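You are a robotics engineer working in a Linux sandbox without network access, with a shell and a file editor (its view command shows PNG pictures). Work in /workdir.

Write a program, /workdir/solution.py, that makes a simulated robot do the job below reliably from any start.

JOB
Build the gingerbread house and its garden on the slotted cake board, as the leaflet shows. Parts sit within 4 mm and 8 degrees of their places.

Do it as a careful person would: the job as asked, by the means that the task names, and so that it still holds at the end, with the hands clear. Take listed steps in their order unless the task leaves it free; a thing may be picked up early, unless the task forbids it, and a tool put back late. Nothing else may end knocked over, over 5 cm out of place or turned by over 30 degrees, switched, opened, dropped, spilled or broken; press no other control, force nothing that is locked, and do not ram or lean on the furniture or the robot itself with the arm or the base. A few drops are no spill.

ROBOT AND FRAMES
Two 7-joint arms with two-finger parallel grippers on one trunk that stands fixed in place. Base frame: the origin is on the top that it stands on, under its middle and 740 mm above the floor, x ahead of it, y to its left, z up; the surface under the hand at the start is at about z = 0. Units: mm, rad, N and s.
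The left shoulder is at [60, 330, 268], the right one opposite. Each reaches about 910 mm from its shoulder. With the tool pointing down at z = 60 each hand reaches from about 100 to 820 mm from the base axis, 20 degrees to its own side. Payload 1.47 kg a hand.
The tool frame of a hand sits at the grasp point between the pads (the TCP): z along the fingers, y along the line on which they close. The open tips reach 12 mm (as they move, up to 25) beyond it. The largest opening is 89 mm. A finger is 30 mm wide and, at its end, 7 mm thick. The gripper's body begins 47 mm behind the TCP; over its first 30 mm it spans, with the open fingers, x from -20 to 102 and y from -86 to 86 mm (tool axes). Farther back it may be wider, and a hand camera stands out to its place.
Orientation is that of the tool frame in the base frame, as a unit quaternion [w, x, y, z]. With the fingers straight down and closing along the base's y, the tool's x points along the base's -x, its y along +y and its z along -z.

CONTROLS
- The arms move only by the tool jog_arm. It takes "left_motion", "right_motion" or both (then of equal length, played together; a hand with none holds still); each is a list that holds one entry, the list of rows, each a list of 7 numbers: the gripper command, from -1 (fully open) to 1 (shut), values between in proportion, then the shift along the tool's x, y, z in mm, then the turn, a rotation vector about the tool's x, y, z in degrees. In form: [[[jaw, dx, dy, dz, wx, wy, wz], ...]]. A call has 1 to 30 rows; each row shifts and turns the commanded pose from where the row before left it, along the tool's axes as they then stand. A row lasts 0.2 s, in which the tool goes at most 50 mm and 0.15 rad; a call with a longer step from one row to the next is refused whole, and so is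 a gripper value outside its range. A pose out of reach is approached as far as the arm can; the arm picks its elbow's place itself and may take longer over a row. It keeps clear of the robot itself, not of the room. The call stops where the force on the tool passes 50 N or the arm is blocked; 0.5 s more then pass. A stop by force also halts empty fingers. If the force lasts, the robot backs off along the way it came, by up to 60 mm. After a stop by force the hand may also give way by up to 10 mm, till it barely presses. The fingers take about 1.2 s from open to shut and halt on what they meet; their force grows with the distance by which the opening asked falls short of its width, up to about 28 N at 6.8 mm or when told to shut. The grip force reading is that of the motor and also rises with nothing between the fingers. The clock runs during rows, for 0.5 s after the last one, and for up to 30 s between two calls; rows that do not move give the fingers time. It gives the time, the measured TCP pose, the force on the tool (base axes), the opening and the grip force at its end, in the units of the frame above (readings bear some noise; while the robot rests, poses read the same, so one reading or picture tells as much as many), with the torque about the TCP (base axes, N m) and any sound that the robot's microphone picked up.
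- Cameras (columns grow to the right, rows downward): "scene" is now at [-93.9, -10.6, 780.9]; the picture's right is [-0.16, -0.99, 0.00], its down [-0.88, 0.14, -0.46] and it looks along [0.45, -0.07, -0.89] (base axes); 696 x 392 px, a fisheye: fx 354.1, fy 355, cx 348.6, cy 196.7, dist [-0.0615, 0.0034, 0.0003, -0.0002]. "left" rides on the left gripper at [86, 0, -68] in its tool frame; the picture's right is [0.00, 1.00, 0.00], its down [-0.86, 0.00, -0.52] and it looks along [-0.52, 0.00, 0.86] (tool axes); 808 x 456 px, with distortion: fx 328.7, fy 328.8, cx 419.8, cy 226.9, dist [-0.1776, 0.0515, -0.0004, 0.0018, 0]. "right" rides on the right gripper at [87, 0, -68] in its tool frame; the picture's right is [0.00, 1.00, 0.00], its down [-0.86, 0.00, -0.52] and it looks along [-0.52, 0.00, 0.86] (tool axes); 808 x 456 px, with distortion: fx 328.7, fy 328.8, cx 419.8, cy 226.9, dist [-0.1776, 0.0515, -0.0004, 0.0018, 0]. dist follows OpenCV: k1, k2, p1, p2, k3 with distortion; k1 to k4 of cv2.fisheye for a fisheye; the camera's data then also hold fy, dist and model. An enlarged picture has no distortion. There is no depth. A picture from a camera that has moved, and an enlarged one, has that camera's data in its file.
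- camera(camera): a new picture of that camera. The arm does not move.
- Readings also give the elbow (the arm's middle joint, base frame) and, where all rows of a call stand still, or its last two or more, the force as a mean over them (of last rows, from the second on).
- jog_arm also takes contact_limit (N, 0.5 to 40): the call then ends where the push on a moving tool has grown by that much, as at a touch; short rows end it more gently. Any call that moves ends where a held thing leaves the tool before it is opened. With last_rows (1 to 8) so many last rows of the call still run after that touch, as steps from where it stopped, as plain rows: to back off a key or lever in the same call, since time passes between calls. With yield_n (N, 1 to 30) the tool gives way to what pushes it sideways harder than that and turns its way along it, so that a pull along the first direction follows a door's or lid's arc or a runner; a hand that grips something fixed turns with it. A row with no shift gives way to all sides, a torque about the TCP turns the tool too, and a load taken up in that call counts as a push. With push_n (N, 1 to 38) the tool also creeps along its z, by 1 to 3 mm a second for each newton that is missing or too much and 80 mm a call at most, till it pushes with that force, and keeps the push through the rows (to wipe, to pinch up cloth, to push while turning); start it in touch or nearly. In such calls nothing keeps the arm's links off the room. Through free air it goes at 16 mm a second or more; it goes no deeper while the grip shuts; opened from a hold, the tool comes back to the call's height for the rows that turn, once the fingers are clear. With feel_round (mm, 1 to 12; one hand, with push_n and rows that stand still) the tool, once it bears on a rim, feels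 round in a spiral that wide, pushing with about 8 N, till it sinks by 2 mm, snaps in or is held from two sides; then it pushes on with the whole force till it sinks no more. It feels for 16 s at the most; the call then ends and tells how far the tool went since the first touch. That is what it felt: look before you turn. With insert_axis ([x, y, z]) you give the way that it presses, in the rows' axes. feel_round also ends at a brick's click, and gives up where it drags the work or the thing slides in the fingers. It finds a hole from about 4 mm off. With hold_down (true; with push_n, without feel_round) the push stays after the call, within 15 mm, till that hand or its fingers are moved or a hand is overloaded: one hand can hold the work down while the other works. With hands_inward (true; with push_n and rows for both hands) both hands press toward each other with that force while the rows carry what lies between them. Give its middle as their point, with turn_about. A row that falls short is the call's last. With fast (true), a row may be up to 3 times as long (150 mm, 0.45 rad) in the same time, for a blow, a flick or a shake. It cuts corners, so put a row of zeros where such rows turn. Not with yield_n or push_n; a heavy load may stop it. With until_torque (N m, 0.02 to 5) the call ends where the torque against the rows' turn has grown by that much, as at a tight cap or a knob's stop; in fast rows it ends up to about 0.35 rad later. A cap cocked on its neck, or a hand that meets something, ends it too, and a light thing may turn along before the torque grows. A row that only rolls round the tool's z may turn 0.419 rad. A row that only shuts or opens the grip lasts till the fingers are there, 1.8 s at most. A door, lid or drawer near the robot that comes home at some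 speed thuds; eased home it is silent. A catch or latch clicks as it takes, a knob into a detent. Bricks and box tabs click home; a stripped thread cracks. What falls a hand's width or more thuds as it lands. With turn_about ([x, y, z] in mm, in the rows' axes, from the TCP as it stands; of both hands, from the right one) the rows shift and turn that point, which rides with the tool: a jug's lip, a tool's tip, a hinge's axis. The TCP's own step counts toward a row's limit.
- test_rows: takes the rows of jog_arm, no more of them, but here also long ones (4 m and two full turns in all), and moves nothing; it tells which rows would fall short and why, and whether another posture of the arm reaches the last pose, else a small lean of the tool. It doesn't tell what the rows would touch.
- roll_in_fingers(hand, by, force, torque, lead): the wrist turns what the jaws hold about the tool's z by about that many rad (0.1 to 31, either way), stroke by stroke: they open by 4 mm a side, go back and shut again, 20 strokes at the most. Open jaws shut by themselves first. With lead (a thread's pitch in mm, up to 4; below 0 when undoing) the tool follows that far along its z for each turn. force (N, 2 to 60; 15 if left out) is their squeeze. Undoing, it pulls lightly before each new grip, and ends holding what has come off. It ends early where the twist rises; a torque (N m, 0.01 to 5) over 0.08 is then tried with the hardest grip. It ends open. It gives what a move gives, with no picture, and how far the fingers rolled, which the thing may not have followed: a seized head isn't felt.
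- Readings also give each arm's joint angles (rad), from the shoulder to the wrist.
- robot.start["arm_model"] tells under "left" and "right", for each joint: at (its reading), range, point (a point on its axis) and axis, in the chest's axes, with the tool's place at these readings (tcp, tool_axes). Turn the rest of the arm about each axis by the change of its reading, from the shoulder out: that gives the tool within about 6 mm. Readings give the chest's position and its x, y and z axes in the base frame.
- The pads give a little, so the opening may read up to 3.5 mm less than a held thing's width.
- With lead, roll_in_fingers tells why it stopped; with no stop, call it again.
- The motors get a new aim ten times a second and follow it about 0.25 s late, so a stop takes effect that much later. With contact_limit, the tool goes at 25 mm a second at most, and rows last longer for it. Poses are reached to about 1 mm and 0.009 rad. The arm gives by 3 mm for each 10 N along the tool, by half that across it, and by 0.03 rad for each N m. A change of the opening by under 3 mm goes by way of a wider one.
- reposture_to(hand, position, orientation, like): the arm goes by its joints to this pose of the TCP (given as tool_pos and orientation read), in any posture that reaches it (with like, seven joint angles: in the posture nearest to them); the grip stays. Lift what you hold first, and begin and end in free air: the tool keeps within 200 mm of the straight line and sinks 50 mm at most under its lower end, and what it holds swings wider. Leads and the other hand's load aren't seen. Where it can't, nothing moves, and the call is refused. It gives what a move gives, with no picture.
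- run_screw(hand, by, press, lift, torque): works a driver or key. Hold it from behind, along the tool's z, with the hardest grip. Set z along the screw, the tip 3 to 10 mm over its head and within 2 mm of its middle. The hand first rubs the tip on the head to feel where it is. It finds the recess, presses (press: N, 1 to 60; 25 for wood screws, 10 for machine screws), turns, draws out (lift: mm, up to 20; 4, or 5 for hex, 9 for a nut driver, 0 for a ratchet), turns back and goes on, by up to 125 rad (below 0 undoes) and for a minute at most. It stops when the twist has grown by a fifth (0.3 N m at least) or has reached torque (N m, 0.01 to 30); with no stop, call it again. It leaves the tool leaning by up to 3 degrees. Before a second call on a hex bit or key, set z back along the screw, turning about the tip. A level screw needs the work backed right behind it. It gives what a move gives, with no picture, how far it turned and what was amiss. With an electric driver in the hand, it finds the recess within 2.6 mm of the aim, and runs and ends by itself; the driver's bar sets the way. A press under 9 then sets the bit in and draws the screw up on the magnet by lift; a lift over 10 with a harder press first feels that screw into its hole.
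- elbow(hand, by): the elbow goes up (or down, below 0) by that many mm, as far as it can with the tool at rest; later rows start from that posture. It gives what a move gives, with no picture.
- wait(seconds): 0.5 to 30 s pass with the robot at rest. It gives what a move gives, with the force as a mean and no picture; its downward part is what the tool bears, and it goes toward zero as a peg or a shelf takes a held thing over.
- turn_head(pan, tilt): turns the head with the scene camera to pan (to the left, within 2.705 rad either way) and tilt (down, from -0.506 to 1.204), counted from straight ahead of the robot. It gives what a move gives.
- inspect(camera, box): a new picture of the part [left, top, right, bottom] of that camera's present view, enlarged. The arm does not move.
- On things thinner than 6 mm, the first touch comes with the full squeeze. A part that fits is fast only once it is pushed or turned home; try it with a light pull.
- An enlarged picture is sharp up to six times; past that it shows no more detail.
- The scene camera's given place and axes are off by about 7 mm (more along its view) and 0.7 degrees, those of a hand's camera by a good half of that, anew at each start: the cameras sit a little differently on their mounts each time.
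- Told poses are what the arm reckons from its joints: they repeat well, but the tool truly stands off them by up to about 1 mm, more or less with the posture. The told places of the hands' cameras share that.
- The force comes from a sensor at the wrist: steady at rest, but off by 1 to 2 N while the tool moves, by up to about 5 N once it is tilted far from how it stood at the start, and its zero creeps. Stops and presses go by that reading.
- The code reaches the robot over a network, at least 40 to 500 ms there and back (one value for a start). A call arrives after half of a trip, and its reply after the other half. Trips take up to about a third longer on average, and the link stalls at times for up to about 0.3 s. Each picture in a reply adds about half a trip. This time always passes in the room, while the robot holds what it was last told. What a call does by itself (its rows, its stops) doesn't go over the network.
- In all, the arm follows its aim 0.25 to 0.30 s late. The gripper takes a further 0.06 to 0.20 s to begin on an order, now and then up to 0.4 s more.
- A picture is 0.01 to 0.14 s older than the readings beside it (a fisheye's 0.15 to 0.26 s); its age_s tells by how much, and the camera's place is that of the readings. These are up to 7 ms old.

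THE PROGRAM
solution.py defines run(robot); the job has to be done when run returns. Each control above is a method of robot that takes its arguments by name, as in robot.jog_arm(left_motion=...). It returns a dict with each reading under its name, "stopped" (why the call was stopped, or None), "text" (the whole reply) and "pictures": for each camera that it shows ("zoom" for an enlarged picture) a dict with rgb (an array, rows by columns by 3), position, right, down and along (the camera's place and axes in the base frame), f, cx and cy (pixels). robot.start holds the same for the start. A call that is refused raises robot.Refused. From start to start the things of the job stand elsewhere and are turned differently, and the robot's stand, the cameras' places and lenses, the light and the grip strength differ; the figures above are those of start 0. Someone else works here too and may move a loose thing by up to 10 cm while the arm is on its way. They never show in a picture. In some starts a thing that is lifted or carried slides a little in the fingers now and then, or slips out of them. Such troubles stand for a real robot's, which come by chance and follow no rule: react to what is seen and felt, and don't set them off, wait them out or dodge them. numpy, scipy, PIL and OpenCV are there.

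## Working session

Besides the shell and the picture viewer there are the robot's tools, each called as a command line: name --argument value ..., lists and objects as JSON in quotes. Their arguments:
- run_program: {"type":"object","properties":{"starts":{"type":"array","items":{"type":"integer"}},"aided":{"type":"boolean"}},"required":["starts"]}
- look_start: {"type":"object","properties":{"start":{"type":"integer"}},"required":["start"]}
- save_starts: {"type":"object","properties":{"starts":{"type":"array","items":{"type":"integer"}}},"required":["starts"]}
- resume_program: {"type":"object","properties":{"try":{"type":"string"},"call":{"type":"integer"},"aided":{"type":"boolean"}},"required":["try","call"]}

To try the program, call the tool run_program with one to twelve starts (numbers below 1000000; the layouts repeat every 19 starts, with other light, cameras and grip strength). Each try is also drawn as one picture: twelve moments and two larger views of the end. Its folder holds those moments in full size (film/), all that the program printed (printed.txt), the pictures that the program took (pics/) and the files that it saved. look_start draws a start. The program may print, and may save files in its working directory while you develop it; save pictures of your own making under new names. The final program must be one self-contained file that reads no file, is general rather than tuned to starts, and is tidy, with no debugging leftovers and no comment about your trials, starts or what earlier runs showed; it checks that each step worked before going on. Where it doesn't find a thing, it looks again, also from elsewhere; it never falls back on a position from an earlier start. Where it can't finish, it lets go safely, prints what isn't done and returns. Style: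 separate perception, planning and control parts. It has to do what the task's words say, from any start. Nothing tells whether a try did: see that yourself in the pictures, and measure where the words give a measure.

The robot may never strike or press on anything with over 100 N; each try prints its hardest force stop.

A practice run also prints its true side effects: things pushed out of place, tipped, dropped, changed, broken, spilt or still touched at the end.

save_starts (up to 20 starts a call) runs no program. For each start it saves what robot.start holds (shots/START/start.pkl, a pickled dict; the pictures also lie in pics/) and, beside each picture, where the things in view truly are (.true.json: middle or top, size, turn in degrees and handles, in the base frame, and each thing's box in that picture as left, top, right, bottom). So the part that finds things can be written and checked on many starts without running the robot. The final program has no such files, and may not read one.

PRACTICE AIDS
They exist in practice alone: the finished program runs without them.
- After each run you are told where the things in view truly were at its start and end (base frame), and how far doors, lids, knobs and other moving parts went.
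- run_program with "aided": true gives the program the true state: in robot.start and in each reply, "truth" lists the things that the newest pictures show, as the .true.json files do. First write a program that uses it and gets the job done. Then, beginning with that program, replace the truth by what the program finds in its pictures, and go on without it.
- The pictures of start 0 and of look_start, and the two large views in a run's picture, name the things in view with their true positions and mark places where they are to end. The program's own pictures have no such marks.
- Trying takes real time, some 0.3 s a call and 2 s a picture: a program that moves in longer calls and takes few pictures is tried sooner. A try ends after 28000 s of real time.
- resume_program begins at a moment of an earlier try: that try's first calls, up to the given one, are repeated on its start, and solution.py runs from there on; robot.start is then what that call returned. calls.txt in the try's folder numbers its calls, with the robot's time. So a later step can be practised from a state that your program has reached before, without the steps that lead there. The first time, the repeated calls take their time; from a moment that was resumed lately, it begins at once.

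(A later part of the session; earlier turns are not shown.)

```bash
cd /workdir && wc -l src/*.py && cat src/g_build.py
```

```text
  148 src/a_geometry.py
  123 src/b_kit.py
  274 src/c_edges.py
  340 src/d_find.py
  261 src/e_plan.py
   84 src/f_control.py
  312 src/g_build.py
   99 src/z_dev.py
 1641 total


# ============================================================================
# Control: the work, step by step
# ============================================================================

TOUCH, FIRM = 3.0, 7.0  # contact limits: on the way to a seat, and inside its slot
SEATED = 3.7  # a part that is no higher than this over its seat drops home when it is let go
NUDGES = (0, 0, 0.7, -0.7, 1.2, -1.2)  # across the slot, try after try
ATTEMPTS = 5
GLANCES = ((420, 40, 0), (500, 200, 0), (500, -150, 0))  # where the head looks for the board
STANDS = ((20, 220), (20, 220), (-50, 300), (50, 170))  # where the hands look down, from the board's middle


class Trouble(Exception):
    """Something did not go as planned."""


class Builder:
    def __init__(self, robot):
        readings = dict(robot.start)
        self.arms = {side: Arm(robot, side, readings) for side in SIGNS}
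        self.eyes = Eyes(robot, self.arms)
        self.scene = Scene()

    # ---- getting about ----

    def other(self, arm):
        return self.arms["left" if arm.side == "right" else "right"]

    def travel(self, arm, goal):
        stopped = arm.move(*route(self.scene, arm.aim, goal, arm.side, max(arm.asked, 20), arm.load))
        note("travel", arm.side, goal[:3, 3], lean_and_yaw(goal, arm.side)[1], "miss", arm.miss, apart(arm.tool, goal)[1],  # DEV
             "stretch", stretch(goal, arm.side), "elbow", arm.readings[arm.side + "_elbow"], stopped)  # DEV
        if stopped or apart(arm.tool, goal)[0] > 6:
            raise Trouble(f"the {arm.side} arm did not get through ({stopped})")

    def watch(self, arm, target, distance=420):
        """Brings an idle arm to its side of the board, with its camera on a target."""
        goal = viewpoint(target, distance, 270 * SIGNS[arm.side], 45)
        arm.asked = FULL_OPENING
        if apart(arm.aim, goal)[0] > 40:
            self.travel(arm, goal)

    def make_room(self, arm, part, seat):
        """Has the other arm watch a seat from beyond all the places that this one has to pass."""
        farthest = min((T[1, 3] for T in (arm.aim, part.pose, seat)), key=lambda y: y * SIGNS[arm.side])
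        self.watch(self.other(arm), (seat[0, 3], farthest, 50), 560 if part.name == "roof panel" else 420)

    def innermost_first(self):
        return sorted(self.arms.values(), key=lambda arm: (arm.aim - self.scene.board.pose)[1, 3] * SIGNS[arm.side])

    # ---- looking ----

    def overlook(self, turn):
        """Views from high over both sides of the table, from another stand at each turn, and the head's."""
        centre, (x, y) = self.scene.board.pose[:3, 3], STANDS[turn % len(STANDS)]
        for arm in self.innermost_first():
            arm.asked = FULL_OPENING
            self.travel(arm, viewpoint(centre + (x, y * SIGNS[arm.side], 0), 430, 180 * SIGNS[arm.side], 78))
        views = {side: self.eyes.look(side) for side in SIGNS}
        return {**views, "scene": self.eyes.zoom("scene", centre + (-60, 250, 0), 1000)}

    def find_table_top(self):
        """Finds the board and the leaflet roughly, with the head."""
        for ahead in GLANCES:
            self.eyes.face(ahead)
            head = self.eyes.look("scene")
            board = find_board(head)
            if board is not None:
                self.scene.board.pose = board
                self.scene.locate_leaflet(head)
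                return head
            for arm in self.innermost_first():
                self.watch(arm, ahead[:1] + (0, 50), 520)
        raise Trouble("the board was not found")

    def survey(self, turn):
        """Finds the things on the table and calibrates the cameras."""
        scene, eyes = self.scene, self.eyes
        head = self.find_table_top()
        centre = scene.board.pose[:3, 3]
        for arm in self.arms.values():
            arm.unwind()
        overviews = self.overlook(turn)
        views = [overviews[side] for side in SIGNS] + [eyes.zoom(camera, centre, 440) for camera in overviews]
        for side, arm in self.arms.items():
            self.watch(self.other(arm), centre)
            self.travel(arm, viewpoint(centre + (10, 0, 0), 260, 95 * SIGNS[side], 62))
            views += [eyes.look(side), eyes.zoom(self.other(arm).side, centre, 420)]
        if not eyes.calibrate(views, scene):
            raise Trouble("the board was not seen well")
        for view in (head, overviews["scene"]):
            eyes.correct(view)
        scene.locate_leaflet(head)
        for side in SIGNS:
            scene.locate_tray(side, [overviews[side], overviews["scene"]])
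        for kind in GUMDROPS:
            scene.locate_gumdrop(kind, list(overviews.values()))
        checkpoint(self, "survey", [*overviews.values(), head] + views)  # DEV
        if len(scene.trays) < len(SIGNS):
            raise Trouble("a tray was not found")
        if scene.leaflet is None and turn == 0:
            raise Trouble("the leaflet was not found")

    def take_stock(self, step, turn):
        """Looks over the table again for the part of a step."""
        scene, part = self.scene, part_for(self.scene, step)
        overviews = self.overlook(turn)
        views = list(overviews.values())
        if not scene.locate_board(views):
            raise Trouble("the board was not found")
        for side in SIGNS:
            scene.locate_tray(side, [overviews[side], overviews["scene"]])
        if step.kind in GUMDROPS:
            found = scene.locate_gumdrop(step.kind, views)
            checkpoint(self, "stock " + step.kind, views)  # DEV
        else:
            side = "left" if part.middle[1] > scene.board.middle[1] else "right"
            views = [self.eyes.zoom(camera, part.middle, 520) for camera in (side, "scene")]
            before = part.pose  # DEV
            found = scene.locate_part(part, views)
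            report(self, "stock", part, before, views)  # DEV
        if not found:
            raise Trouble("it was not found")

    def spot(self, arm, part, spread, least):
        """Fits a part that is about to be taken in the hand's own view."""
        views = [self.eyes.look(arm.side)]
        before = part.pose
        quality = self.scene.refit(part, views, spread)
        report(self, "pre", part, before, views)  # DEV
        if quality < least:
            part.pose = before
            raise Trouble("it is not where it was")

    def look_round(self, arm, part):
        """Views of a part from three sides, set right by the board, and the tool's pose as they have it."""
        views = [self.eyes.look(arm.side)]
        views += [self.eyes.zoom(camera, part.middle, 340) for camera in ("scene", self.other(arm).side)]
        on_camera = inverse(views[0].pose) @ arm.tool
        fits = self.scene.register(views)
        if fits < SEEN and self.scene.board.covers(part.middle):
            self.scene.locate_board([self.eyes.look("scene"), self.eyes.look(self.other(arm).side)])
        note("fits", fits, "drift", twist_of(inverse(arm.tool) @ views[0].pose @ on_camera), "w", arm.opening, arm.squeeze)  # DEV
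        return views, views[0].pose @ on_camera

    def measure(self, arm):
        """Finds the held part, which may have slid down in the fingers. Gives its pose on the tool as that is told."""
        part = arm.load
        views, tool = self.look_round(arm, part)
        held = tool @ arm.in_hand
        spread = (1, 0.8, 4, 0.6, 5, 5 if part.name == "roof panel" else 0.6)
        guesses = [held @ flat(z=-slide) for slide in (0, 9, 18)]
        quality = self.scene.best_fit(part, views, guesses, spread, (6, 3, 1.5, 1.2), inverse(arm.in_hand) @ flat(z=12))
        report(self, "held", part, held, views)  # DEV
        if quality < SEEN or not arm.holds:
            raise Trouble("it was not seen in the hand")
        arm.in_hand = inverse(tool) @ part.pose
        return inverse(arm.tool) @ part.pose

    def check(self, arm, part, anchor, on_anchor):
        """Makes sure that a part is at its seat."""
        part.pose = anchor.pose @ on_anchor
        views, _ = self.look_round(arm, part)
        part.pose = seat = anchor.pose @ on_anchor
        spread = (0.5, 0.5, 1.5, 12, 12, 0.1) if part.name in GUMDROPS else (2, 2, 2, 2, 2, 3)
        quality = self.scene.refit(part, views, spread, (4, 2, 1.2, 1.2))
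        report(self, "placed", part, seat, views)  # DEV
        if quality < SEEN or np.linalg.norm(part.middle - part.at(seat).middle) > 3.3 or apart(part.pose, seat)[1] > 5.2:
            raise Trouble("it does not sit in its place")

    # ---- handling ----

    def approach(self, part, step, seat):
        """Plans a step, brings the hand over the part and looks at it from there."""
        plan = plan_step(self.scene, part, step, seat)
        if plan is None:
            raise Trouble("it is out of reach")
        note("plan", plan.side, "grip", twist_of(plan.grip @ POINTING_DOWN), "open", plan.opening, "cost", plan.cost)  # DEV
        arm = self.arms[plan.side]
        part.pose = part.pose @ plan.pick_turn
        self.make_room(arm, part, seat)
        arm.asked = plan.opening
        self.travel(arm, part.pose @ flat(z=overlap(part) + 35) @ plan.grip)
        arm.lift_elbow()
        self.make_room(arm, part, seat)
        self.spot(arm, part, (3, 3, 0.3, 0.1, 0.1, 0.1) if step.kind in GUMDROPS else (2, 2, 0.3, 1, 0.3, 2), SEEN)
        return plan

    def pick(self, arm, part, plan, least):
        """Takes the part and lifts it a little."""
        hold, goal = HOLDS[part.name], part.pose @ plan.grip
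        arm.move(part.pose @ flat(z=overlap(part) + 8) @ plan.grip)
        stopped = arm.move(goal, step=5, contact_limit=TOUCH)
        note("down", stopped and "STOPPED", arm.tool[:3, 3] - goal[:3, 3], arm.force)  # DEV
        if stopped and apart(arm.tool, goal)[0] > 3:
            raise Trouble("the fingers met something")
        self.spot(arm, part, (1.5, 1.5, 0.3, 0.1, 0.1, 0.1), least)
        for extra in np.arange(8) * 0.1:
            arm.close_to(hold.width - hold.squeeze - extra)
            note("grip", arm.asked, arm.opening, arm.squeeze, arm.force)  # DEV
            if arm.squeeze > 1.5:
                break
            arm.open_to(plan.opening)
        else:
            raise Trouble("the fingers closed on nothing")
        x, _, z = (plan.grip @ inverse(arm.tool) @ part.pose)[:3, 3]
        arm.load, arm.in_hand = part, inverse(plan.grip) @ flat(x, 0, z)
        if arm.move(moved(arm.aim, 12 * part.pose[:3, 2]), step=4) or not arm.holds:
            raise Trouble("it did not come along")

    def hover(self, arm, step, anchor, on_anchor):
        """Brings the held part over a seat on another body and measures it there."""
        for _ in range(3):
            seat = anchor.pose @ on_anchor
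            goal = way_in(step, seat)[0] @ inverse(arm.in_hand)
            if max(apart(arm.aim, goal)) > 8:
                self.travel(arm, goal)
            on_tool = self.measure(arm)
            if apart(seat, anchor.pose @ on_anchor)[0] < 8:
                return on_tool
        raise Trouble("its seat does not keep still")

    def lower(self, arm, step, anchor, on_anchor):
        """Lowers the held part into a seat on another body; where it sticks, it is drawn out for another try."""
        part = arm.load
        for nudge in NUDGES:
            on_tool = self.hover(arm, step, anchor, on_anchor)
            seat = anchor.pose @ on_anchor
            way = [T @ inverse(on_tool) for T in way_in(step, seat @ flat(y=nudge))]
            stopped = arm.follow(arm.path(way[:1], 4, 3) + way[1:], contact_limit=TOUCH)
            note("lower", stopped and "STOPPED", arm.tool[:3, 3] - way[-1][:3, 3], arm.force, "w", arm.opening)  # DEV
            if arm.holds and 3 < (arm.tool @ on_tool - seat)[2, 3] < step.entry - 1:
                stopped = arm.move(raised(arm.aim, way[-1][2, 3] - arm.aim[2, 3]), step=1.5, contact_limit=FIRM)
                note("push", stopped and "STOPPED", arm.tool[:3, 3] - way[-1][:3, 3], arm.force, "w", arm.opening)  # DEV
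            if not arm.holds:
                raise Trouble("it slipped out")
            if (arm.tool @ on_tool - seat)[2, 3] < SEATED:
                self.measure(arm)
                if (part.box() - part.at(seat).box())[:, 2].max() < SEATED + 1.3:
                    return
            arm.follow([T for T in way[::-1] if T[2, 3] > arm.aim[2, 3] - 0.1][::2] + way[:1])
        raise Trouble("it does not go into its seat")

    def put_back(self, arm, step, home):
        """Returns the held part to where it stood, or at least sets it down."""
        try:
            self.lower(arm, step, arm.load.at(home), np.eye(4))
        except Trouble:
            if arm.holds:
                arm.move(raised(arm.aim, -arm.load.box()[:, 2].min()), step=5, contact_limit=TOUCH)

    def let_go(self, arm, part):
        """Opens the fingers a little and draws them off a part."""
        arm.load = None
        arm.open_to(max(arm.asked, HOLDS[part.name].width + RELEASE_GAP))
        clear = moved(arm.aim, part.pose[:3, 2] * (overlap(part) + 5))
        arm.follow(arm.path([clear], 10) + [raised(clear, 30)])

    def build(self, step, turn):
        """One attempt at a step. All but the first begin with a new look over the table."""
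        if turn or part_for(self.scene, step) is None:
            self.take_stock(step, turn)
        part = part_for(self.scene, step)
        anchor, on_anchor = seat_of(self.scene, step)
        plan = self.approach(part, step, anchor.pose @ on_anchor)
        arm, home, on_anchor = self.arms[plan.side], part.pose, on_anchor @ plan.seat_turn
        try:
            self.pick(arm, part, plan, SEEN if turn else 0.6)
            self.lower(arm, step, anchor, on_anchor)
        except Trouble:
            checkpoint(self, "trouble%d" % STEPS_DONE(self), [self.eyes.look(c) for c in ("left", "right", "scene")])  # DEV
            if arm.holds:
                self.put_back(arm, step, home)
            raise
        finally:
            self.let_go(arm, part)
        self.check(arm, part, anchor, on_anchor)

    def stand_clear(self):
        for arm in self.innermost_first():
            with contextlib.suppress(Trouble):
                self.watch(arm, self.scene.board.middle, 520)


def persist(action, *arguments):
    """Repeats an action, which is told the number of its turn, till it goes through."""
    for turn in range(ATTEMPTS - 1):
        try:  # DEV
            return action(*arguments, turn)  # DEV
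        except Trouble as trouble:  # DEV
            note("RETRY", trouble, loud=True)  # DEV
            continue  # DEV
        with contextlib.suppress(Trouble):
            return action(*arguments, turn)
    return action(*arguments, ATTEMPTS - 1)


def run(robot):
    builder = Builder(robot)
    to_do = list(STEPS)
    try:
        persist(builder.survey)
        while to_do:
            note("=====", to_do[0].kind, builder.arms["left"].readings["time"])  # DEV
            persist(builder.build, to_do[0])
            to_do.pop(0)
        print("The house and its garden are built.")
    except Trouble as trouble:
        print(f"Stopped at the {to_do[0].kind}: {trouble}. Not done: {', '.join(step.kind for step in to_do)}.")
    builder.stand_clear()
```

```bash
cd /workdir && cat src/d_find.py src/c_edges.py
```

```text
# ============================================================================
# Perception: finding things
# ============================================================================

MAP_STEP = 3.0
SEEN = 0.3  # a thing counts as seen if this share of its outline is found
ICING = np.array([229.0, 221.0, 204.0])


def level_grid(z, centre, size):
    """Points over a patch of the level z; rows run along x."""
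    x, y = (c + np.arange(-s / 2, s / 2, MAP_STEP) for c, s in zip(centre, size))
    return np.stack(np.meshgrid(x, y, [z], indexing="ij"), -1)[:, :, 0]


def match_pattern(view, grid, score, pattern, radius, yaws):
    """The pose at which pattern(x, y) best fits score(colours) over a grid, and how well, up to 1."""
    pixels, n = view.project(grid), int(radius / MAP_STEP)
    field = np.pad((2 * score(view.colours(pixels)) - 1) * view.lookup(view.valid, pixels), n).astype(np.float32)
    x, y = np.meshgrid(*[np.arange(-n, n + 1) * MAP_STEP] * 2, indexing="ij")
    best = None, -1.0
    for yaw in yaws:
        c, s = np.cos(np.radians(yaw)), np.sin(np.radians(yaw))
        template = pattern(c * x + s * y, c * y - s * x).astype(np.float32)
        scores = cv2.matchTemplate(field, template, cv2.TM_CCORR) / np.abs(template).sum()
        i, j = np.unravel_index(scores.argmax(), scores.shape)
        if scores[i, j] > best[1]:
            best = flat(*grid[i, j, :2], 0, yaw), scores[i, j]
    return best


def plate_pattern(x, y, length, width, border, weight=1.0):
    """1 on a rectangle, -weight on a border around it."""
    beyond = np.maximum(np.abs(x) - length / 2, np.abs(y) - width / 2)
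    return np.where(beyond < 0, 1.0, np.where(beyond < border, -weight, 0.0))


def find_board(view):
    """The board's rough pose, or None."""
    def pattern(x, y):
        return plate_pattern(x, y, 230, 280, 15) * np.where((np.abs(x + 50) < 54) & (np.abs(y) < 60), -1, 1)

    found, score = match_pattern(view, level_grid(BOARD_TOP, (520, 0), (760, 1000)), lambda rgb: likeness(rgb, "blue"),
                                 pattern, 205, np.arange(-45, 46, 3))
    return found if score > 0.45 else None


def find_tray(view, near):
    """The rough pose of a tray near a place, or None."""
    found, score = match_pattern(view, level_grid(8, near[:2], (600, 540)),
                                 lambda rgb: np.maximum(likeness(rgb, "tray"), likeness(rgb, "brown")),
                                 lambda x, y: plate_pattern(x, y, 300, 240, 14, 3), 215, np.arange(-30, 31, 2))
    return found if score > 0.35 else None


def find_leaflet(view, near):
    """The pose of the leaflet's stand near a place, from behind, or None."""
    found, score = match_pattern(view, level_grid(4, near[:2], (480, 900)), lambda rgb: likeness(rgb, "paper"),
                                 lambda x, y: plate_pattern(x, y, 185, 424, 20, 2) * (x < 60), 260,
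                                 np.arange(-24, 25, 1.5))
    return found if score > 0.5 else None


def find_gumdrop(kind, views, scenery):
    """Where the views agree on a gumdrop's blob of colour (x, y), or None."""
    grid = level_grid(13, (460, 0), (720, 1500))
    radius = np.hypot(*np.meshgrid(*[np.arange(-9, 10) * MAP_STEP] * 2))
    disc, ring = radius < 7, np.abs(radius - 24) < 3
    blob = disc / disc.sum() - 1.5 * ring / ring.sum()
    votes, seen = np.zeros(grid.shape[:2]), np.zeros(grid.shape[:2])
    for view in views:
        taken = np.isin(Drawing(view, scenery).painted(), ("brown", "red", "paper", "black", "shell"))
        pixels = view.project(grid)
        free = view.lookup(view.valid & (cv2.dilate(taken.astype(np.uint8), np.ones((3, 3))) == 0), pixels)
        votes += np.maximum(cv2.filter2D(likeness(view.colours(pixels), GUMDROPS[kind]) * free * 1.0, -1, blob), 0)
        seen += free
    score = votes / (1 + 0.4 * cv2.blur(seen, (5, 5)))
    best = np.unravel_index(score.argmax(), score.shape)
    note("gumdrop", kind, grid[best][:2], score[best], seen[best])  # DEV
    return grid[best][:2] if score[best] > 0.3 else None


def find_part(part, views, scenery, places):
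    """The poses, the best first, at which a part that rests on one of some places covers unexplained paint."""
    paint, points = part.solids[0].paint, part.solids[0].points
    points = 0.8 * points[::len(points) // 40] + 0.2 * points.mean(0)
    yaws = np.arange(0, 180, 6)
    scores = np.zeros((len(yaws), len(places)))
    for view in views:
        painted = cv2.morphologyEx(likeness(view.rgb, paint), cv2.MORPH_CLOSE, np.ones((3, 3)))
        unknown = np.isin(Drawing(view, scenery).painted(), ("brown", "white", "paper", "black", "shell"))
        evidence = np.where(view.valid & ~unknown, 2 * painted - 1, 0)
        for k, yaw in enumerate(yaws):
            scores[k] += view.lookup(evidence, view.project(places[:, None] + apply(flat(yaw=yaw), points))).mean(1)
    found = []
    for _ in range(3):
        k, i = np.unravel_index(scores.argmax(), scores.shape)
        found.append(flat(*places[i], yaws[k]))
        note("candidate", places[i], yaws[k], scores[k, i])  # DEV
        scores[np.ix_(np.abs(wrap(yaws - yaws[k], 180)) < 15, np.linalg.norm(places - places[i], axis=1) < 10)] = -np.inf
    return found


def colour_cast(view, board):
    """A camera's gains, from the white of the board."""
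    white = cv2.erode(Drawing(view, [board]).mask(paint="white").astype(np.uint8), np.ones((7, 7))) & view.valid
    gains = np.median(view.raw[white > 0], 0) / ICING if white.sum() > 50 else np.ones(3)
    return gains / gains[1]


def shift_bodies(bodies, pivot, axes=range(6)):
    """place() for fit(): moves bodies together by the chosen twist components about a pivot."""
    held = [inverse(pivot) @ body.pose for body in bodies]

    def place(x):
        twist = np.zeros(6)
        twist[list(axes)] = x
        for body, relative in zip(bodies, held):
            body.pose = pivot @ pose(twist[:3], twist[3:]) @ relative
    return place


def shift_view(view):
    """place() for fit(): moves a view's camera."""
    rest = view.pose.copy()

    def place(x):
        view.pose = rest @ pose(x[:3], x[3:])
    return place


def spreads(mm, degrees):
    return [mm] * 3 + [degrees] * 3


class Part(Body):
    """A part of the kit. Its name is its kind; step is set once it is taken for one."""

    def __init__(self, kind, at):
        super().__init__(SHAPES[kind], at, kind)
        self.step = None


class Scene:
    """What is known of the things on the table."""

    def __init__(self):
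        self.board = Body(board_shape())
        self.leaflet = None
        self.trays = {}
        self.parts = []

    def bodies(self, but=None):
        known = [self.board, self.leaflet, *self.trays.values(), *self.parts]
        return [body for body in known if body is not None and body is not but]

    def ground(self, places):
        """The heights of what things at some places would stand on."""
        heights = np.zeros(np.shape(places)[:-1])
        for body, top in [(self.board, BOARD_TOP)] + [(tray, TRAY_TOP) for tray in self.trays.values()]:
            heights[body.covers(places)] = top
        return heights

    def group(self, base):
        """The board or a tray, with the parts on it."""
        return [base] + [part for part in self.parts if base.covers(part.middle)]

    def register(self, views):
        """Follows the board if it has slid, then sets the views' cameras right by it. Gives how well it fits."""
        known = self.board.pose
        place = shift_bodies(self.group(self.board), known, (0, 1, 5))
        quality = agreement(fit(place, (3, 3, 1), views, [self.board], self.bodies(), (5, 2.5)))
        slid = apart(known, self.board.pose)
        if quality < SEEN or slid[0] < 2 and slid[1] < 0.7:
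            place(np.zeros(3))
        else:  # DEV
            note("BOARD SLID", twist_of(inverse(known) @ self.board.pose))  # DEV
        if quality >= SEEN:
            for view in views:
                fit(shift_view(view), spreads(0.8, 0.12), [view], [self.board], self.bodies(), (2.5, 1.2))
        return quality

    def register_afresh(self, view):
        """The same for a camera that may be far off. Gives the board's edges in it, or None."""
        rough = find_board(view)
        if rough is None:
            return None
        seen = self.board.at(rough)
        fit(shift_bodies([seen], rough, (0, 1, 5)), (10, 10, 4), [view], [seen], [], (6, 3))
        view.pose = self.board.pose @ inverse(seen.pose) @ view.pose
        edges = fit(shift_view(view), spreads(4, 0.5), [view], [self.board], [], (3, 1.5, 1.2))
        return edges if agreement(edges) > 0.35 else None

    def settle(self, group, rough, views):
        """Moves a group so that its first body is at a rough pose, and fits it there. Gives whether it fits."""
        if rough is None:
            return False
        known = group[0].pose
        shift_bodies(group, known)(twist_of(inverse(known) @ rough))
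        edges = fit(shift_bodies(group, rough, (0, 1, 5)), (10, 10, 4), views, group, self.bodies(), (8, 4, 2, 1.5))
        note("settle", group[0].pose[:2, 3], yaw_of(group[0].pose), agreement(edges), "from", known[:2, 3])  # DEV
        if agreement(edges) < SEEN:
            shift_bodies(group, group[0].pose)(twist_of(inverse(group[0].pose) @ known))
        return agreement(edges) >= SEEN

    def locate_board(self, views):
        """Finds the board again, wherever it has got to."""
        return self.register(views) >= SEEN or any(self.settle(self.group(self.board), find_board(view), views)
                                                   for view in views)

    def locate_leaflet(self, view):
        found = find_leaflet(view, self.board.middle - (270, 0, 0))
        note("leaflet", found is not None and (found[:2, 3], yaw_of(found)))  # DEV
        if found is not None:
            self.leaflet = Body(leaflet_shape(), found)

    def locate_tray(self, side, views):
        """Finds a tray, with its parts."""
        if side in self.trays:
            group = self.group(self.trays[side])
        else:
            group = [Body(tray_shape(side))] + [Part(kind, place_on_tray(kind, x, y))
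                                                for kind, x, y, _ in TRAY_CONTENTS[side]]
        near = apply(self.board.pose, (0, 300 * SIGNS[side], 0))
        if any(self.settle(group, find_tray(view, near), views) for view in views) and side not in self.trays:
            self.trays[side] = group[0]
            self.parts += group[1:]

    def locate_gumdrop(self, kind, views):
        self.parts = [part for part in self.parts if part.name != kind]
        xy = find_gumdrop(kind, views, self.bodies())
        if xy is not None:
            self.parts.append(Part(kind, flat(*xy, self.ground((*xy, 0)))))
            self.refit(self.parts[-1], views, (5, 5, 0.1, 0.1, 0.1, 0.1), (5, 2.5))
        return xy is not None

    def locate_part(self, part, views):
        """Finds a part again: where it was, or around there. Gives whether it is seen."""
        places = level_grid(0, part.middle[:2], (280, 280)).reshape(-1, 3)
        places[:, 2] = self.ground(places) - part.low[2]
        guesses = [part.pose] + find_part(part, views, self.bodies(part), places)
        return self.best_fit(part, views, guesses, (4, 4, 3, 3, 2, 5), (6, 3, 1.5, 1.2)) > 0.45

    def refit(self, part, views, spread, reaches=(4, 2, 1.2), pivot=np.eye(4)):
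        """Fits a part's pose, from where it is thought to be, about a pivot on it. Gives how well it fits."""
        edges = fit(shift_bodies([part], part.pose @ pivot), spread, views, [part], self.bodies(), reaches)
        self.last = edges  # DEV
        return agreement(edges)

    def best_fit(self, part, views, guesses, *how):
        """Fits a part from one guess after another till one is good; a later one has to be clearly better."""
        best, best_pose = 0.0, guesses[0]
        for part.pose in guesses:
            quality = self.refit(part, views, *how)
            note("  guess", quality, part.middle, yaw_of(part.pose))  # DEV
            if quality > max(best + 0.08, 0.25):
                best, best_pose = quality, part.pose
                last = self.last  # DEV
            if best > 0.75:
                break
        part.pose = best_pose
        if best: self.last = last  # DEV
        return best


class Eyes:
    """The three cameras, with what has been learnt of their mounts and colours."""

    def __init__(self, robot, arms):
        self.robot, self.arms = robot, arms
        self.lenses = dict(robot.start["pictures"])
        self.riding = {side: inverse(arm.tool) @ camera_pose(self.lenses[side]) for side, arm in arms.items()}
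        self.mounts = {camera: np.eye(4) for camera in self.lenses}
        self.casts = {camera: np.ones(3) for camera in self.lenses}

    def correct(self, view):
        view.pose = view.told @ self.mounts[view.camera]
        view.balance(self.casts[view.camera])

    def view(self, picture, camera):
        view = View(picture, camera)
        self.correct(view)
        view.hands = [Body(gripper_shape(round(arm.opening)), inverse(view.pose) @ arm.tool)
                      for arm in self.arms.values()]
        view.number = self.robot.shots  # DEV
        return view

    def look(self, camera):
        self.lenses[camera] = self.robot.camera(camera=camera)["pictures"][camera]
        return self.view(self.lenses[camera], camera)

    def zoom(self, camera, centre, width):
        """An enlarged view that spans width mm around a place."""
        lens = self.lenses[camera]
        told = self.arms[camera].tool @ self.riding[camera] if camera in self.arms else camera_pose(lens)
        local = apply(inverse(told @ self.mounts[camera]), centre)
        model = cv2.fisheye if lens.get("model") == "fisheye" else cv2
        matrix = np.array([[lens["f"], 0, lens["cx"]], [0, lens["f"], lens["cy"]], [0, 0, 1]], float)
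        middle = model.projectPoints(local.reshape(1, 1, 3), np.zeros(3), np.zeros(3), matrix,
                                     np.array(lens["dist"], float))[0].ravel()
        size = np.array(lens["rgb"].shape[1::-1]) - 1.0
        half = size / 2 * min(lens["f"] * width / np.linalg.norm(local) / size[0], 1)
        middle = np.clip(middle, half, size - half)
        box = [int(round(n)) for n in (*(middle - half), *(middle + half))]
        return self.view(self.robot.inspect(camera=camera, box=box)["pictures"]["zoom"], camera)

    def face(self, point):
        """Turns the head to a place."""
        way = np.asarray(point) - self.lenses["scene"]["position"]
        tilt = np.arctan2(-way[2], np.hypot(*way[:2]))
        self.robot.turn_head(pan=float(np.arctan2(way[1], way[0])), tilt=float(min(tilt, 1.2)))

    def calibrate(self, views, scene):
        """Finds the board's pose and the cameras' mounts together. Gives whether every camera saw the board."""
        matches = [edges[0] for edges in map(scene.register_afresh, views) if edges]
        usable, cameras, rough = [edges.view for edges in matches], list(self.mounts), scene.board.pose
        if any(sum(view.camera == camera for view in usable) < (2 if camera in self.arms else 1) for camera in cameras):
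            return False
        for camera in cameras:
            self.casts[camera] = np.median([colour_cast(view, scene.board)
                                            for view in usable if view.camera == camera], 0)

        def place(x):
            scene.board.pose = rough @ flat(x[0], x[1], 0, x[2])
            twists = [pose(*twist) for twist in x[3:].reshape(-1, 2, 3)]
            self.mounts.update(zip(cameras, twists))
            for view, slack in zip(usable, twists[len(cameras):]):
                view.pose = view.told @ self.mounts[view.camera] @ slack

        spread = np.concatenate([(30, 30, 6)] + [spreads(4, 0.5) if c in self.arms else spreads(8, 0.8) for c in cameras]
                                + [spreads(0.5, 0.08)] * len(usable))
        x = adjust(place, spread, matches, np.zeros(len(spread)), 100)
        for view in views:
            self.correct(view)
        edges = fit(place, spread, usable, [scene.board], [], (1.5, 1.2), x)
        note("board", scene.board.pose[:2, 3], yaw_of(scene.board.pose), np.array([agreement([e]) for e in edges]))  # DEV
        note("mounts", *[twist_of(m) for m in self.mounts.values()], *self.casts.values())  # DEV
        return agreement(edges) > 0.4


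# ============================================================================
# Perception: pictures, and models fitted to the edges in them
# ============================================================================

TRACKED_PAINTS = ("white", "brown", "red", "sugar", "tray", "green", "yellow", "purple")
EDGE_WEIGHT = 0.15  # neighbouring edge points share their errors


def camera_pose(picture):
    axes = np.array([picture["right"], picture["down"], picture["along"]], float).T
    return pose(picture["position"], Rotation.from_matrix(axes).as_rotvec(degrees=True))


class View:
    """A picture without distortion and the pose of its camera (right, down, along)."""

    def __init__(self, picture, camera=None):
        self.camera = camera
        self.hands = []
        self.told = camera_pose(picture)
        self.pose = self.told.copy()
        self.f, self.centre = float(picture["f"]), np.array([picture["cx"], picture["cy"]], float)
        rgb = np.ascontiguousarray(picture["rgb"], np.uint8)
        self.valid = np.ones(rgb.shape[:2], bool)
        if picture.get("dist") is not None:
            rgb = self._straighten(rgb, picture)
        self.raw = rgb
        self.size = np.array(rgb.shape[1::-1])
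        self.balance(np.ones(3))

    def balance(self, cast):
        self.rgb = cv2.GaussianBlur(self.raw.astype(np.float32), (3, 3), 0.6) / np.asarray(cast, np.float32)

    def _straighten(self, rgb, picture):
        lens = np.array([[self.f, 0, self.centre[0]], [0, picture.get("fy", self.f), self.centre[1]], [0, 0, 1]])
        margin = np.array([70, 30])
        self.centre = self.centre + margin
        ideal = np.array([[self.f, 0, self.centre[0]], [0, self.f, self.centre[1]], [0, 0, 1]])
        size = tuple(int(n) for n in np.array(rgb.shape[1::-1]) + 2 * margin)
        model = cv2.fisheye if picture.get("model") == "fisheye" else cv2
        u, v = model.initUndistortRectifyMap(lens, np.array(picture["dist"], float), np.eye(3), ideal, size,
                                             cv2.CV_32FC1)
        self.valid = (u > 1) & (v > 1) & (u < rgb.shape[1] - 2) & (v < rgb.shape[0] - 2)
        return cv2.remap(rgb, u, v, cv2.INTER_CUBIC)

    def pixels(self, local):
        """Pixels of points that are given in the camera's axes."""
        return self.f * local[..., :2] / np.maximum(local[..., 2:], 1.0) + self.centre

    def project(self, points):
        return self.pixels(apply(inverse(self.pose), points))

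    def scale(self, point):
        """Pixels per mm at a point."""
        return self.f / max(apply(inverse(self.pose), point)[2], 60.0)

    def rays(self, pixels):
        pixels = np.asarray(pixels, float)
        local = np.concatenate([(pixels - self.centre) / self.f, np.ones(pixels.shape[:-1] + (1,))], -1)
        return unit(local @ self.pose[:3, :3].T)

    def on_level(self, pixels, z):
        """Where the rays through pixels meet the level z."""
        rays, eye = self.rays(pixels), self.pose[:3, 3]
        return eye + rays * (z - eye[2]) / np.minimum(rays[..., 2:], -1e-3)

    def lookup(self, image, pixels, outside=0):
        """Values of an image of this view's size at the nearest pixels."""
        u, v = np.moveaxis(np.rint(pixels).astype(int), -1, 0)
        inside = (u >= 0) & (v >= 0) & (u < self.size[0]) & (v < self.size[1])
        return np.where(inside, image[np.clip(v, 0, self.size[1] - 1), np.clip(u, 0, self.size[0] - 1)], outside)

    def colours(self, pixels):
        where = [pixels[..., 1], pixels[..., 0]]
        return np.stack([map_coordinates(self.rgb[..., k], where, order=1, mode="nearest") for k in range(3)], -1)


def ramp(value, low, high):
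    return np.clip((value - low) / (high - low), 0, 1)


def likeness(rgb, paint):
    """How much colours look like a paint, from 0 to 1."""
    r, g, b = np.moveaxis(np.log(np.maximum(rgb, 0) + 6), -1, 0)
    if paint == "blue":
        return ramp(b - r, 0.15, 0.4)
    if paint == "white":
        return ramp(b - r, 0.38, 0.1) * ramp(b - r, -0.5, -0.3) * ramp(g, 3.8, 4.3)
    if paint == "brown":
        return ramp(r - g, 0.3, 0.46) * ramp(r - g, 1.2, 0.9) * ramp(g - b, 0.1, 0.3)
    if paint == "red":
        return ramp(r - g, 0.8, 1.15) * ramp(r - b, 0.2, 0.5)
    if paint == "green":
        return ramp(g - r, 0.15, 0.5) * ramp(g - b, 0.1, 0.4)
    if paint == "yellow":
        return ramp(g - b, 0.65, 1.0) * ramp(r - g, 0.38, 0.24) * ramp(r - g, -0.2, -0.05)
    if paint == "purple":
        return ramp(b - g, 0.25, 0.6) * ramp(r - g, 0.1, 0.35)
    if paint == "paper":
        return ramp(np.abs(r - b), 0.5, 0.3) * ramp(g, 4.5, 4.9)
    if paint == "sugar":
        return np.maximum(ramp(g, 4.95, 5.25) * ramp(r - b, 0.45, 0.3), ramp(r - g, 0.2, 0.4) * ramp(g - b, 0.3, 0.15))
    if paint == "tray":
        return ramp(np.abs(r - b), 0.4, 0.2) * ramp(g, 5.4, 5.15)
    raise ValueError(paint)


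def clipped(polygon, near=8.0):
    """The part of a polygon, in camera axes, that lies ahead of the lens."""
    out = []
    for a, b in zip(polygon, np.roll(polygon, -1, 0)):
        if a[2] >= near:
            out.append(a)
        if (a[2] >= near) != (b[2] >= near):
            out.append(a + (b - a) * (near - a[2]) / (b[2] - a[2]))
    return np.array(out)


class Drawing:
    """What a view should show of some bodies: the solid and its depth at each pixel."""

    def __init__(self, view, bodies):
        self.view = view
        bodies = bodies + [hand.at(view.pose @ hand.pose) for hand in view.hands]
        self.solids = [(None, None)] + [(body, solid) for body in bodies for solid in body.solids]
        self.index = np.zeros(view.size[::-1], np.int16)
        self.nearness = np.zeros(view.size[::-1], np.float32)
        self.paints = np.array(["table"] + [solid.paint for _, solid in self.solids[1:]])
        to_camera = inverse(view.pose)
        for number, (body, solid) in enumerate(self.solids[1:], 1):
            self._draw(number, solid, to_camera @ body.pose)

    def _draw(self, number, solid, T):
        view, corners = self.view, apply(T, solid.vertices)
        pixels, ahead = view.pixels(corners), corners[:, 2] > 8
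        if not ahead.any() or ahead.all() and ((pixels.max(0) < 0).any() or (pixels.min(0) > view.size).any()):
            return
        normals = solid.normals @ T[:3, :3].T
        offsets = solid.offsets + normals @ T[:3, 3]
        for k in np.flatnonzero(offsets < -1e-3):
            face = solid.faces[k]
            if not ahead[face].any():
                continue
            outline = pixels[face] if ahead[face].all() else view.pixels(clipped(corners[face]))
            low = np.maximum(np.floor(outline.min(0)), 0).astype(int)
            high = np.minimum(np.ceil(outline.max(0)) + 1, view.size).astype(int)
            if (high <= low).any():
                continue
            mask = np.zeros((high - low)[::-1], np.uint8)
            cv2.fillPoly(mask, [np.rint((outline - low) * 16).astype(np.int32)], 1, shift=4)
            a, b, c = (normals[k] / offsets[k]).tolist()
            x, y = (np.arange(low[i], high[i], dtype=np.float32) - float(view.centre[i]) for i in (0, 1))
            nearness = np.minimum(a / view.f * x + (b / view.f * y + c)[:, None], 1 / max(corners[face, 2].min(), 8))
            window = np.s_[low[1]:high[1], low[0]:high[0]]
            front = (mask > 0) & (nearness > self.nearness[window])
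            self.nearness[window][front] = nearness[front]
            self.index[window][front] = number

    def painted(self):
        return self.paints[self.index]

    def mask(self, body=None, paint=None):
        chosen = [b is not None and (body is None or b is body) and paint in (None, s.paint) for b, s in self.solids]
        return np.array(chosen)[self.index]

    def outline(self, body):
        """Per solid: visible outline points (body's axes), their pixels and outward normals."""
        view = self.view
        T = inverse(view.pose) @ body.pose
        eye = inverse(T)[:3, 3]
        for number, (owner, solid) in enumerate(self.solids):
            if owner is not body or solid.paint not in TRACKED_PAINTS:
                continue
            sight = solid.points - eye
            rim = (sight * solid.side_a).sum(1) * (sight * solid.side_b).sum(1) < 0
            rim &= np.abs((unit(sight) * solid.tangents).sum(1)) < 0.97
            a, b = solid.side_a[rim], solid.side_b[rim]
            outward = unit(np.cross(sight[rim], solid.tangents[rim]))
            outward *= np.sign((outward * (a + b)).sum(1, keepdims=True))
            points = solid.points[rim] + solid.rounding * (outward - (a + b) / (1 + (a * b).sum(1, keepdims=True)))
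            local = apply(T, points)
            pixels, normals = view.pixels(local), unit((outward @ T[:3, :3].T)[:, :2])
            gap = (2.0 + 0.4 * solid.rounding * view.f / np.maximum(local[:, 2:], 8)) * normals
            inner, outer = pixels - 1.2 * normals, pixels + gap
            seen = (local[:, 2] > 10) & (view.lookup(self.index, inner) == number)
            seen &= self.paints[view.lookup(self.index, outer)] != solid.paint
            for side, slack in ((inner, 12), (outer, 3)):
                seen &= view.lookup(self.nearness, side) * (local[:, 2] - slack) < 1
                seen &= view.lookup(view.valid, side) > 0
            for shift in (-4, 4):
                seen &= self.paints[view.lookup(self.index, pixels + shift * normals)] != "black"
            if seen.any():
                yield solid, points[seen], pixels[seen], normals[seen]


class Edges:
    """Outline points of a body, matched to where their paint ends in a view within reach mm."""

    def __init__(self, drawing, body, reach):
        self.view, self.body = drawing.view, body
        scale = self.view.scale(body.middle)
        self.noise = np.hypot(0.4, 0.2 * scale)
        self.expected = 0
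        found = [(np.zeros((0, 3)), np.zeros((0, 2)), np.zeros((0, 2)))]
        for solid, points, pixels, normals in drawing.outline(body):
            offsets, good = self._search(solid.paint, pixels, normals, max(2.0, reach * scale))
            self.expected += len(points)
            found.append((points[good], (pixels + offsets[:, None] * normals)[good], normals[good]))
        self.points, self.pixels, self.normals = (np.vstack(column) for column in zip(*found))

    def _search(self, paint, pixels, normals, reach):
        half = 5
        steps = np.arange(-int(2 * reach) - half, int(2 * reach) + half + 1) / 2
        places = pixels[:, None] + steps[:, None] * normals[:, None]
        profile = self.view.colours(places)
        like = likeness(profile, paint)
        count = len(steps) - 2 * half
        drop = (like[:, 1:count + 1] + like[:, 2:count + 2] - like[:, -count - 1:-1] - like[:, -count:]) / 2
        change = np.linalg.norm(profile[:, half - 1:-half - 1] - profile[:, half + 1:1 - half], axis=2)
        merit = drop + 0.5 * change / (change + 20) - 0.25 * np.abs(steps[half:-half]) / reach
        best, rows = merit.argmax(1), np.arange(len(pixels))
        window = profile[rows[:, None], best[:, None] + np.arange(2 * half + 1)]
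        contrast = window[:, 1:3].mean(1) - window[:, -3:-1].mean(1)
        slope = np.maximum(-(np.diff(window, axis=1) * contrast[:, None]).sum(2), 0) ** 2 + 1e-9
        fine = (slope * (np.arange(2 * half) - half + 0.5) / 2).sum(1) / slope.sum(1)
        good = (drop[rows, best] > 0.35) & (self.view.lookup(self.view.valid, places[rows, best + 2 * half]) > 0)
        return steps[half + best] + fine, good

    def misses(self):
        """How far the model's points now lie from their edges, in units of the noise."""
        pixels = self.view.pixels(apply(inverse(self.view.pose) @ self.body.pose, self.points))
        return ((pixels - self.pixels) * self.normals).sum(1) / self.noise


def agreement(edges):
    """The share of the expected outline that was found where the model has it."""
    return sum((np.abs(e.misses()) < 2.5).sum() for e in edges) / max(sum(e.expected for e in edges), 12)


def adjust(place, spread, edges, x, tolerance):
    """Finds the parameters for place(), which sets poses, that lay outlines on their matched edges.

    Each parameter is held toward zero by its expected spread.
    """
    def misses(z):
        place(z * spread)
        return np.concatenate([e.misses() for e in edges])

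    z = x / spread
    now = misses(z)
    slopes = np.array([misses(z + step) - now for step in 1e-3 * np.eye(len(z))]).T / 1e-3
    for allowed in np.geomspace(max(1.5, tolerance), 1.5, 6):
        weighted = slopes * (EDGE_WEIGHT / (1 + (now / allowed) ** 2))[:, None]
        z = z - np.linalg.solve(weighted.T @ slopes + np.eye(len(z)), weighted.T @ now + z)
        now = misses(z)
    return z * spread


def match_edges(views, targets, scenery, reach):
    bodies = targets + [body for body in scenery if body not in targets]
    return [Edges(drawing, body, reach) for drawing in (Drawing(view, bodies) for view in views) for body in targets]


def fit(place, spread, views, targets, scenery, reaches, x=None):
    """Matches edges and adjusts in turn, within ever shorter reach. Gives the last matches."""
    spread = np.asarray(spread, float)
    x = np.zeros(len(spread)) if x is None else np.asarray(x, float)
    for reach in reaches:
        place(x)
        edges = match_edges(views, targets, scenery, reach)
        x = adjust(place, spread, edges, x, 2 * reach)
    return edges
```

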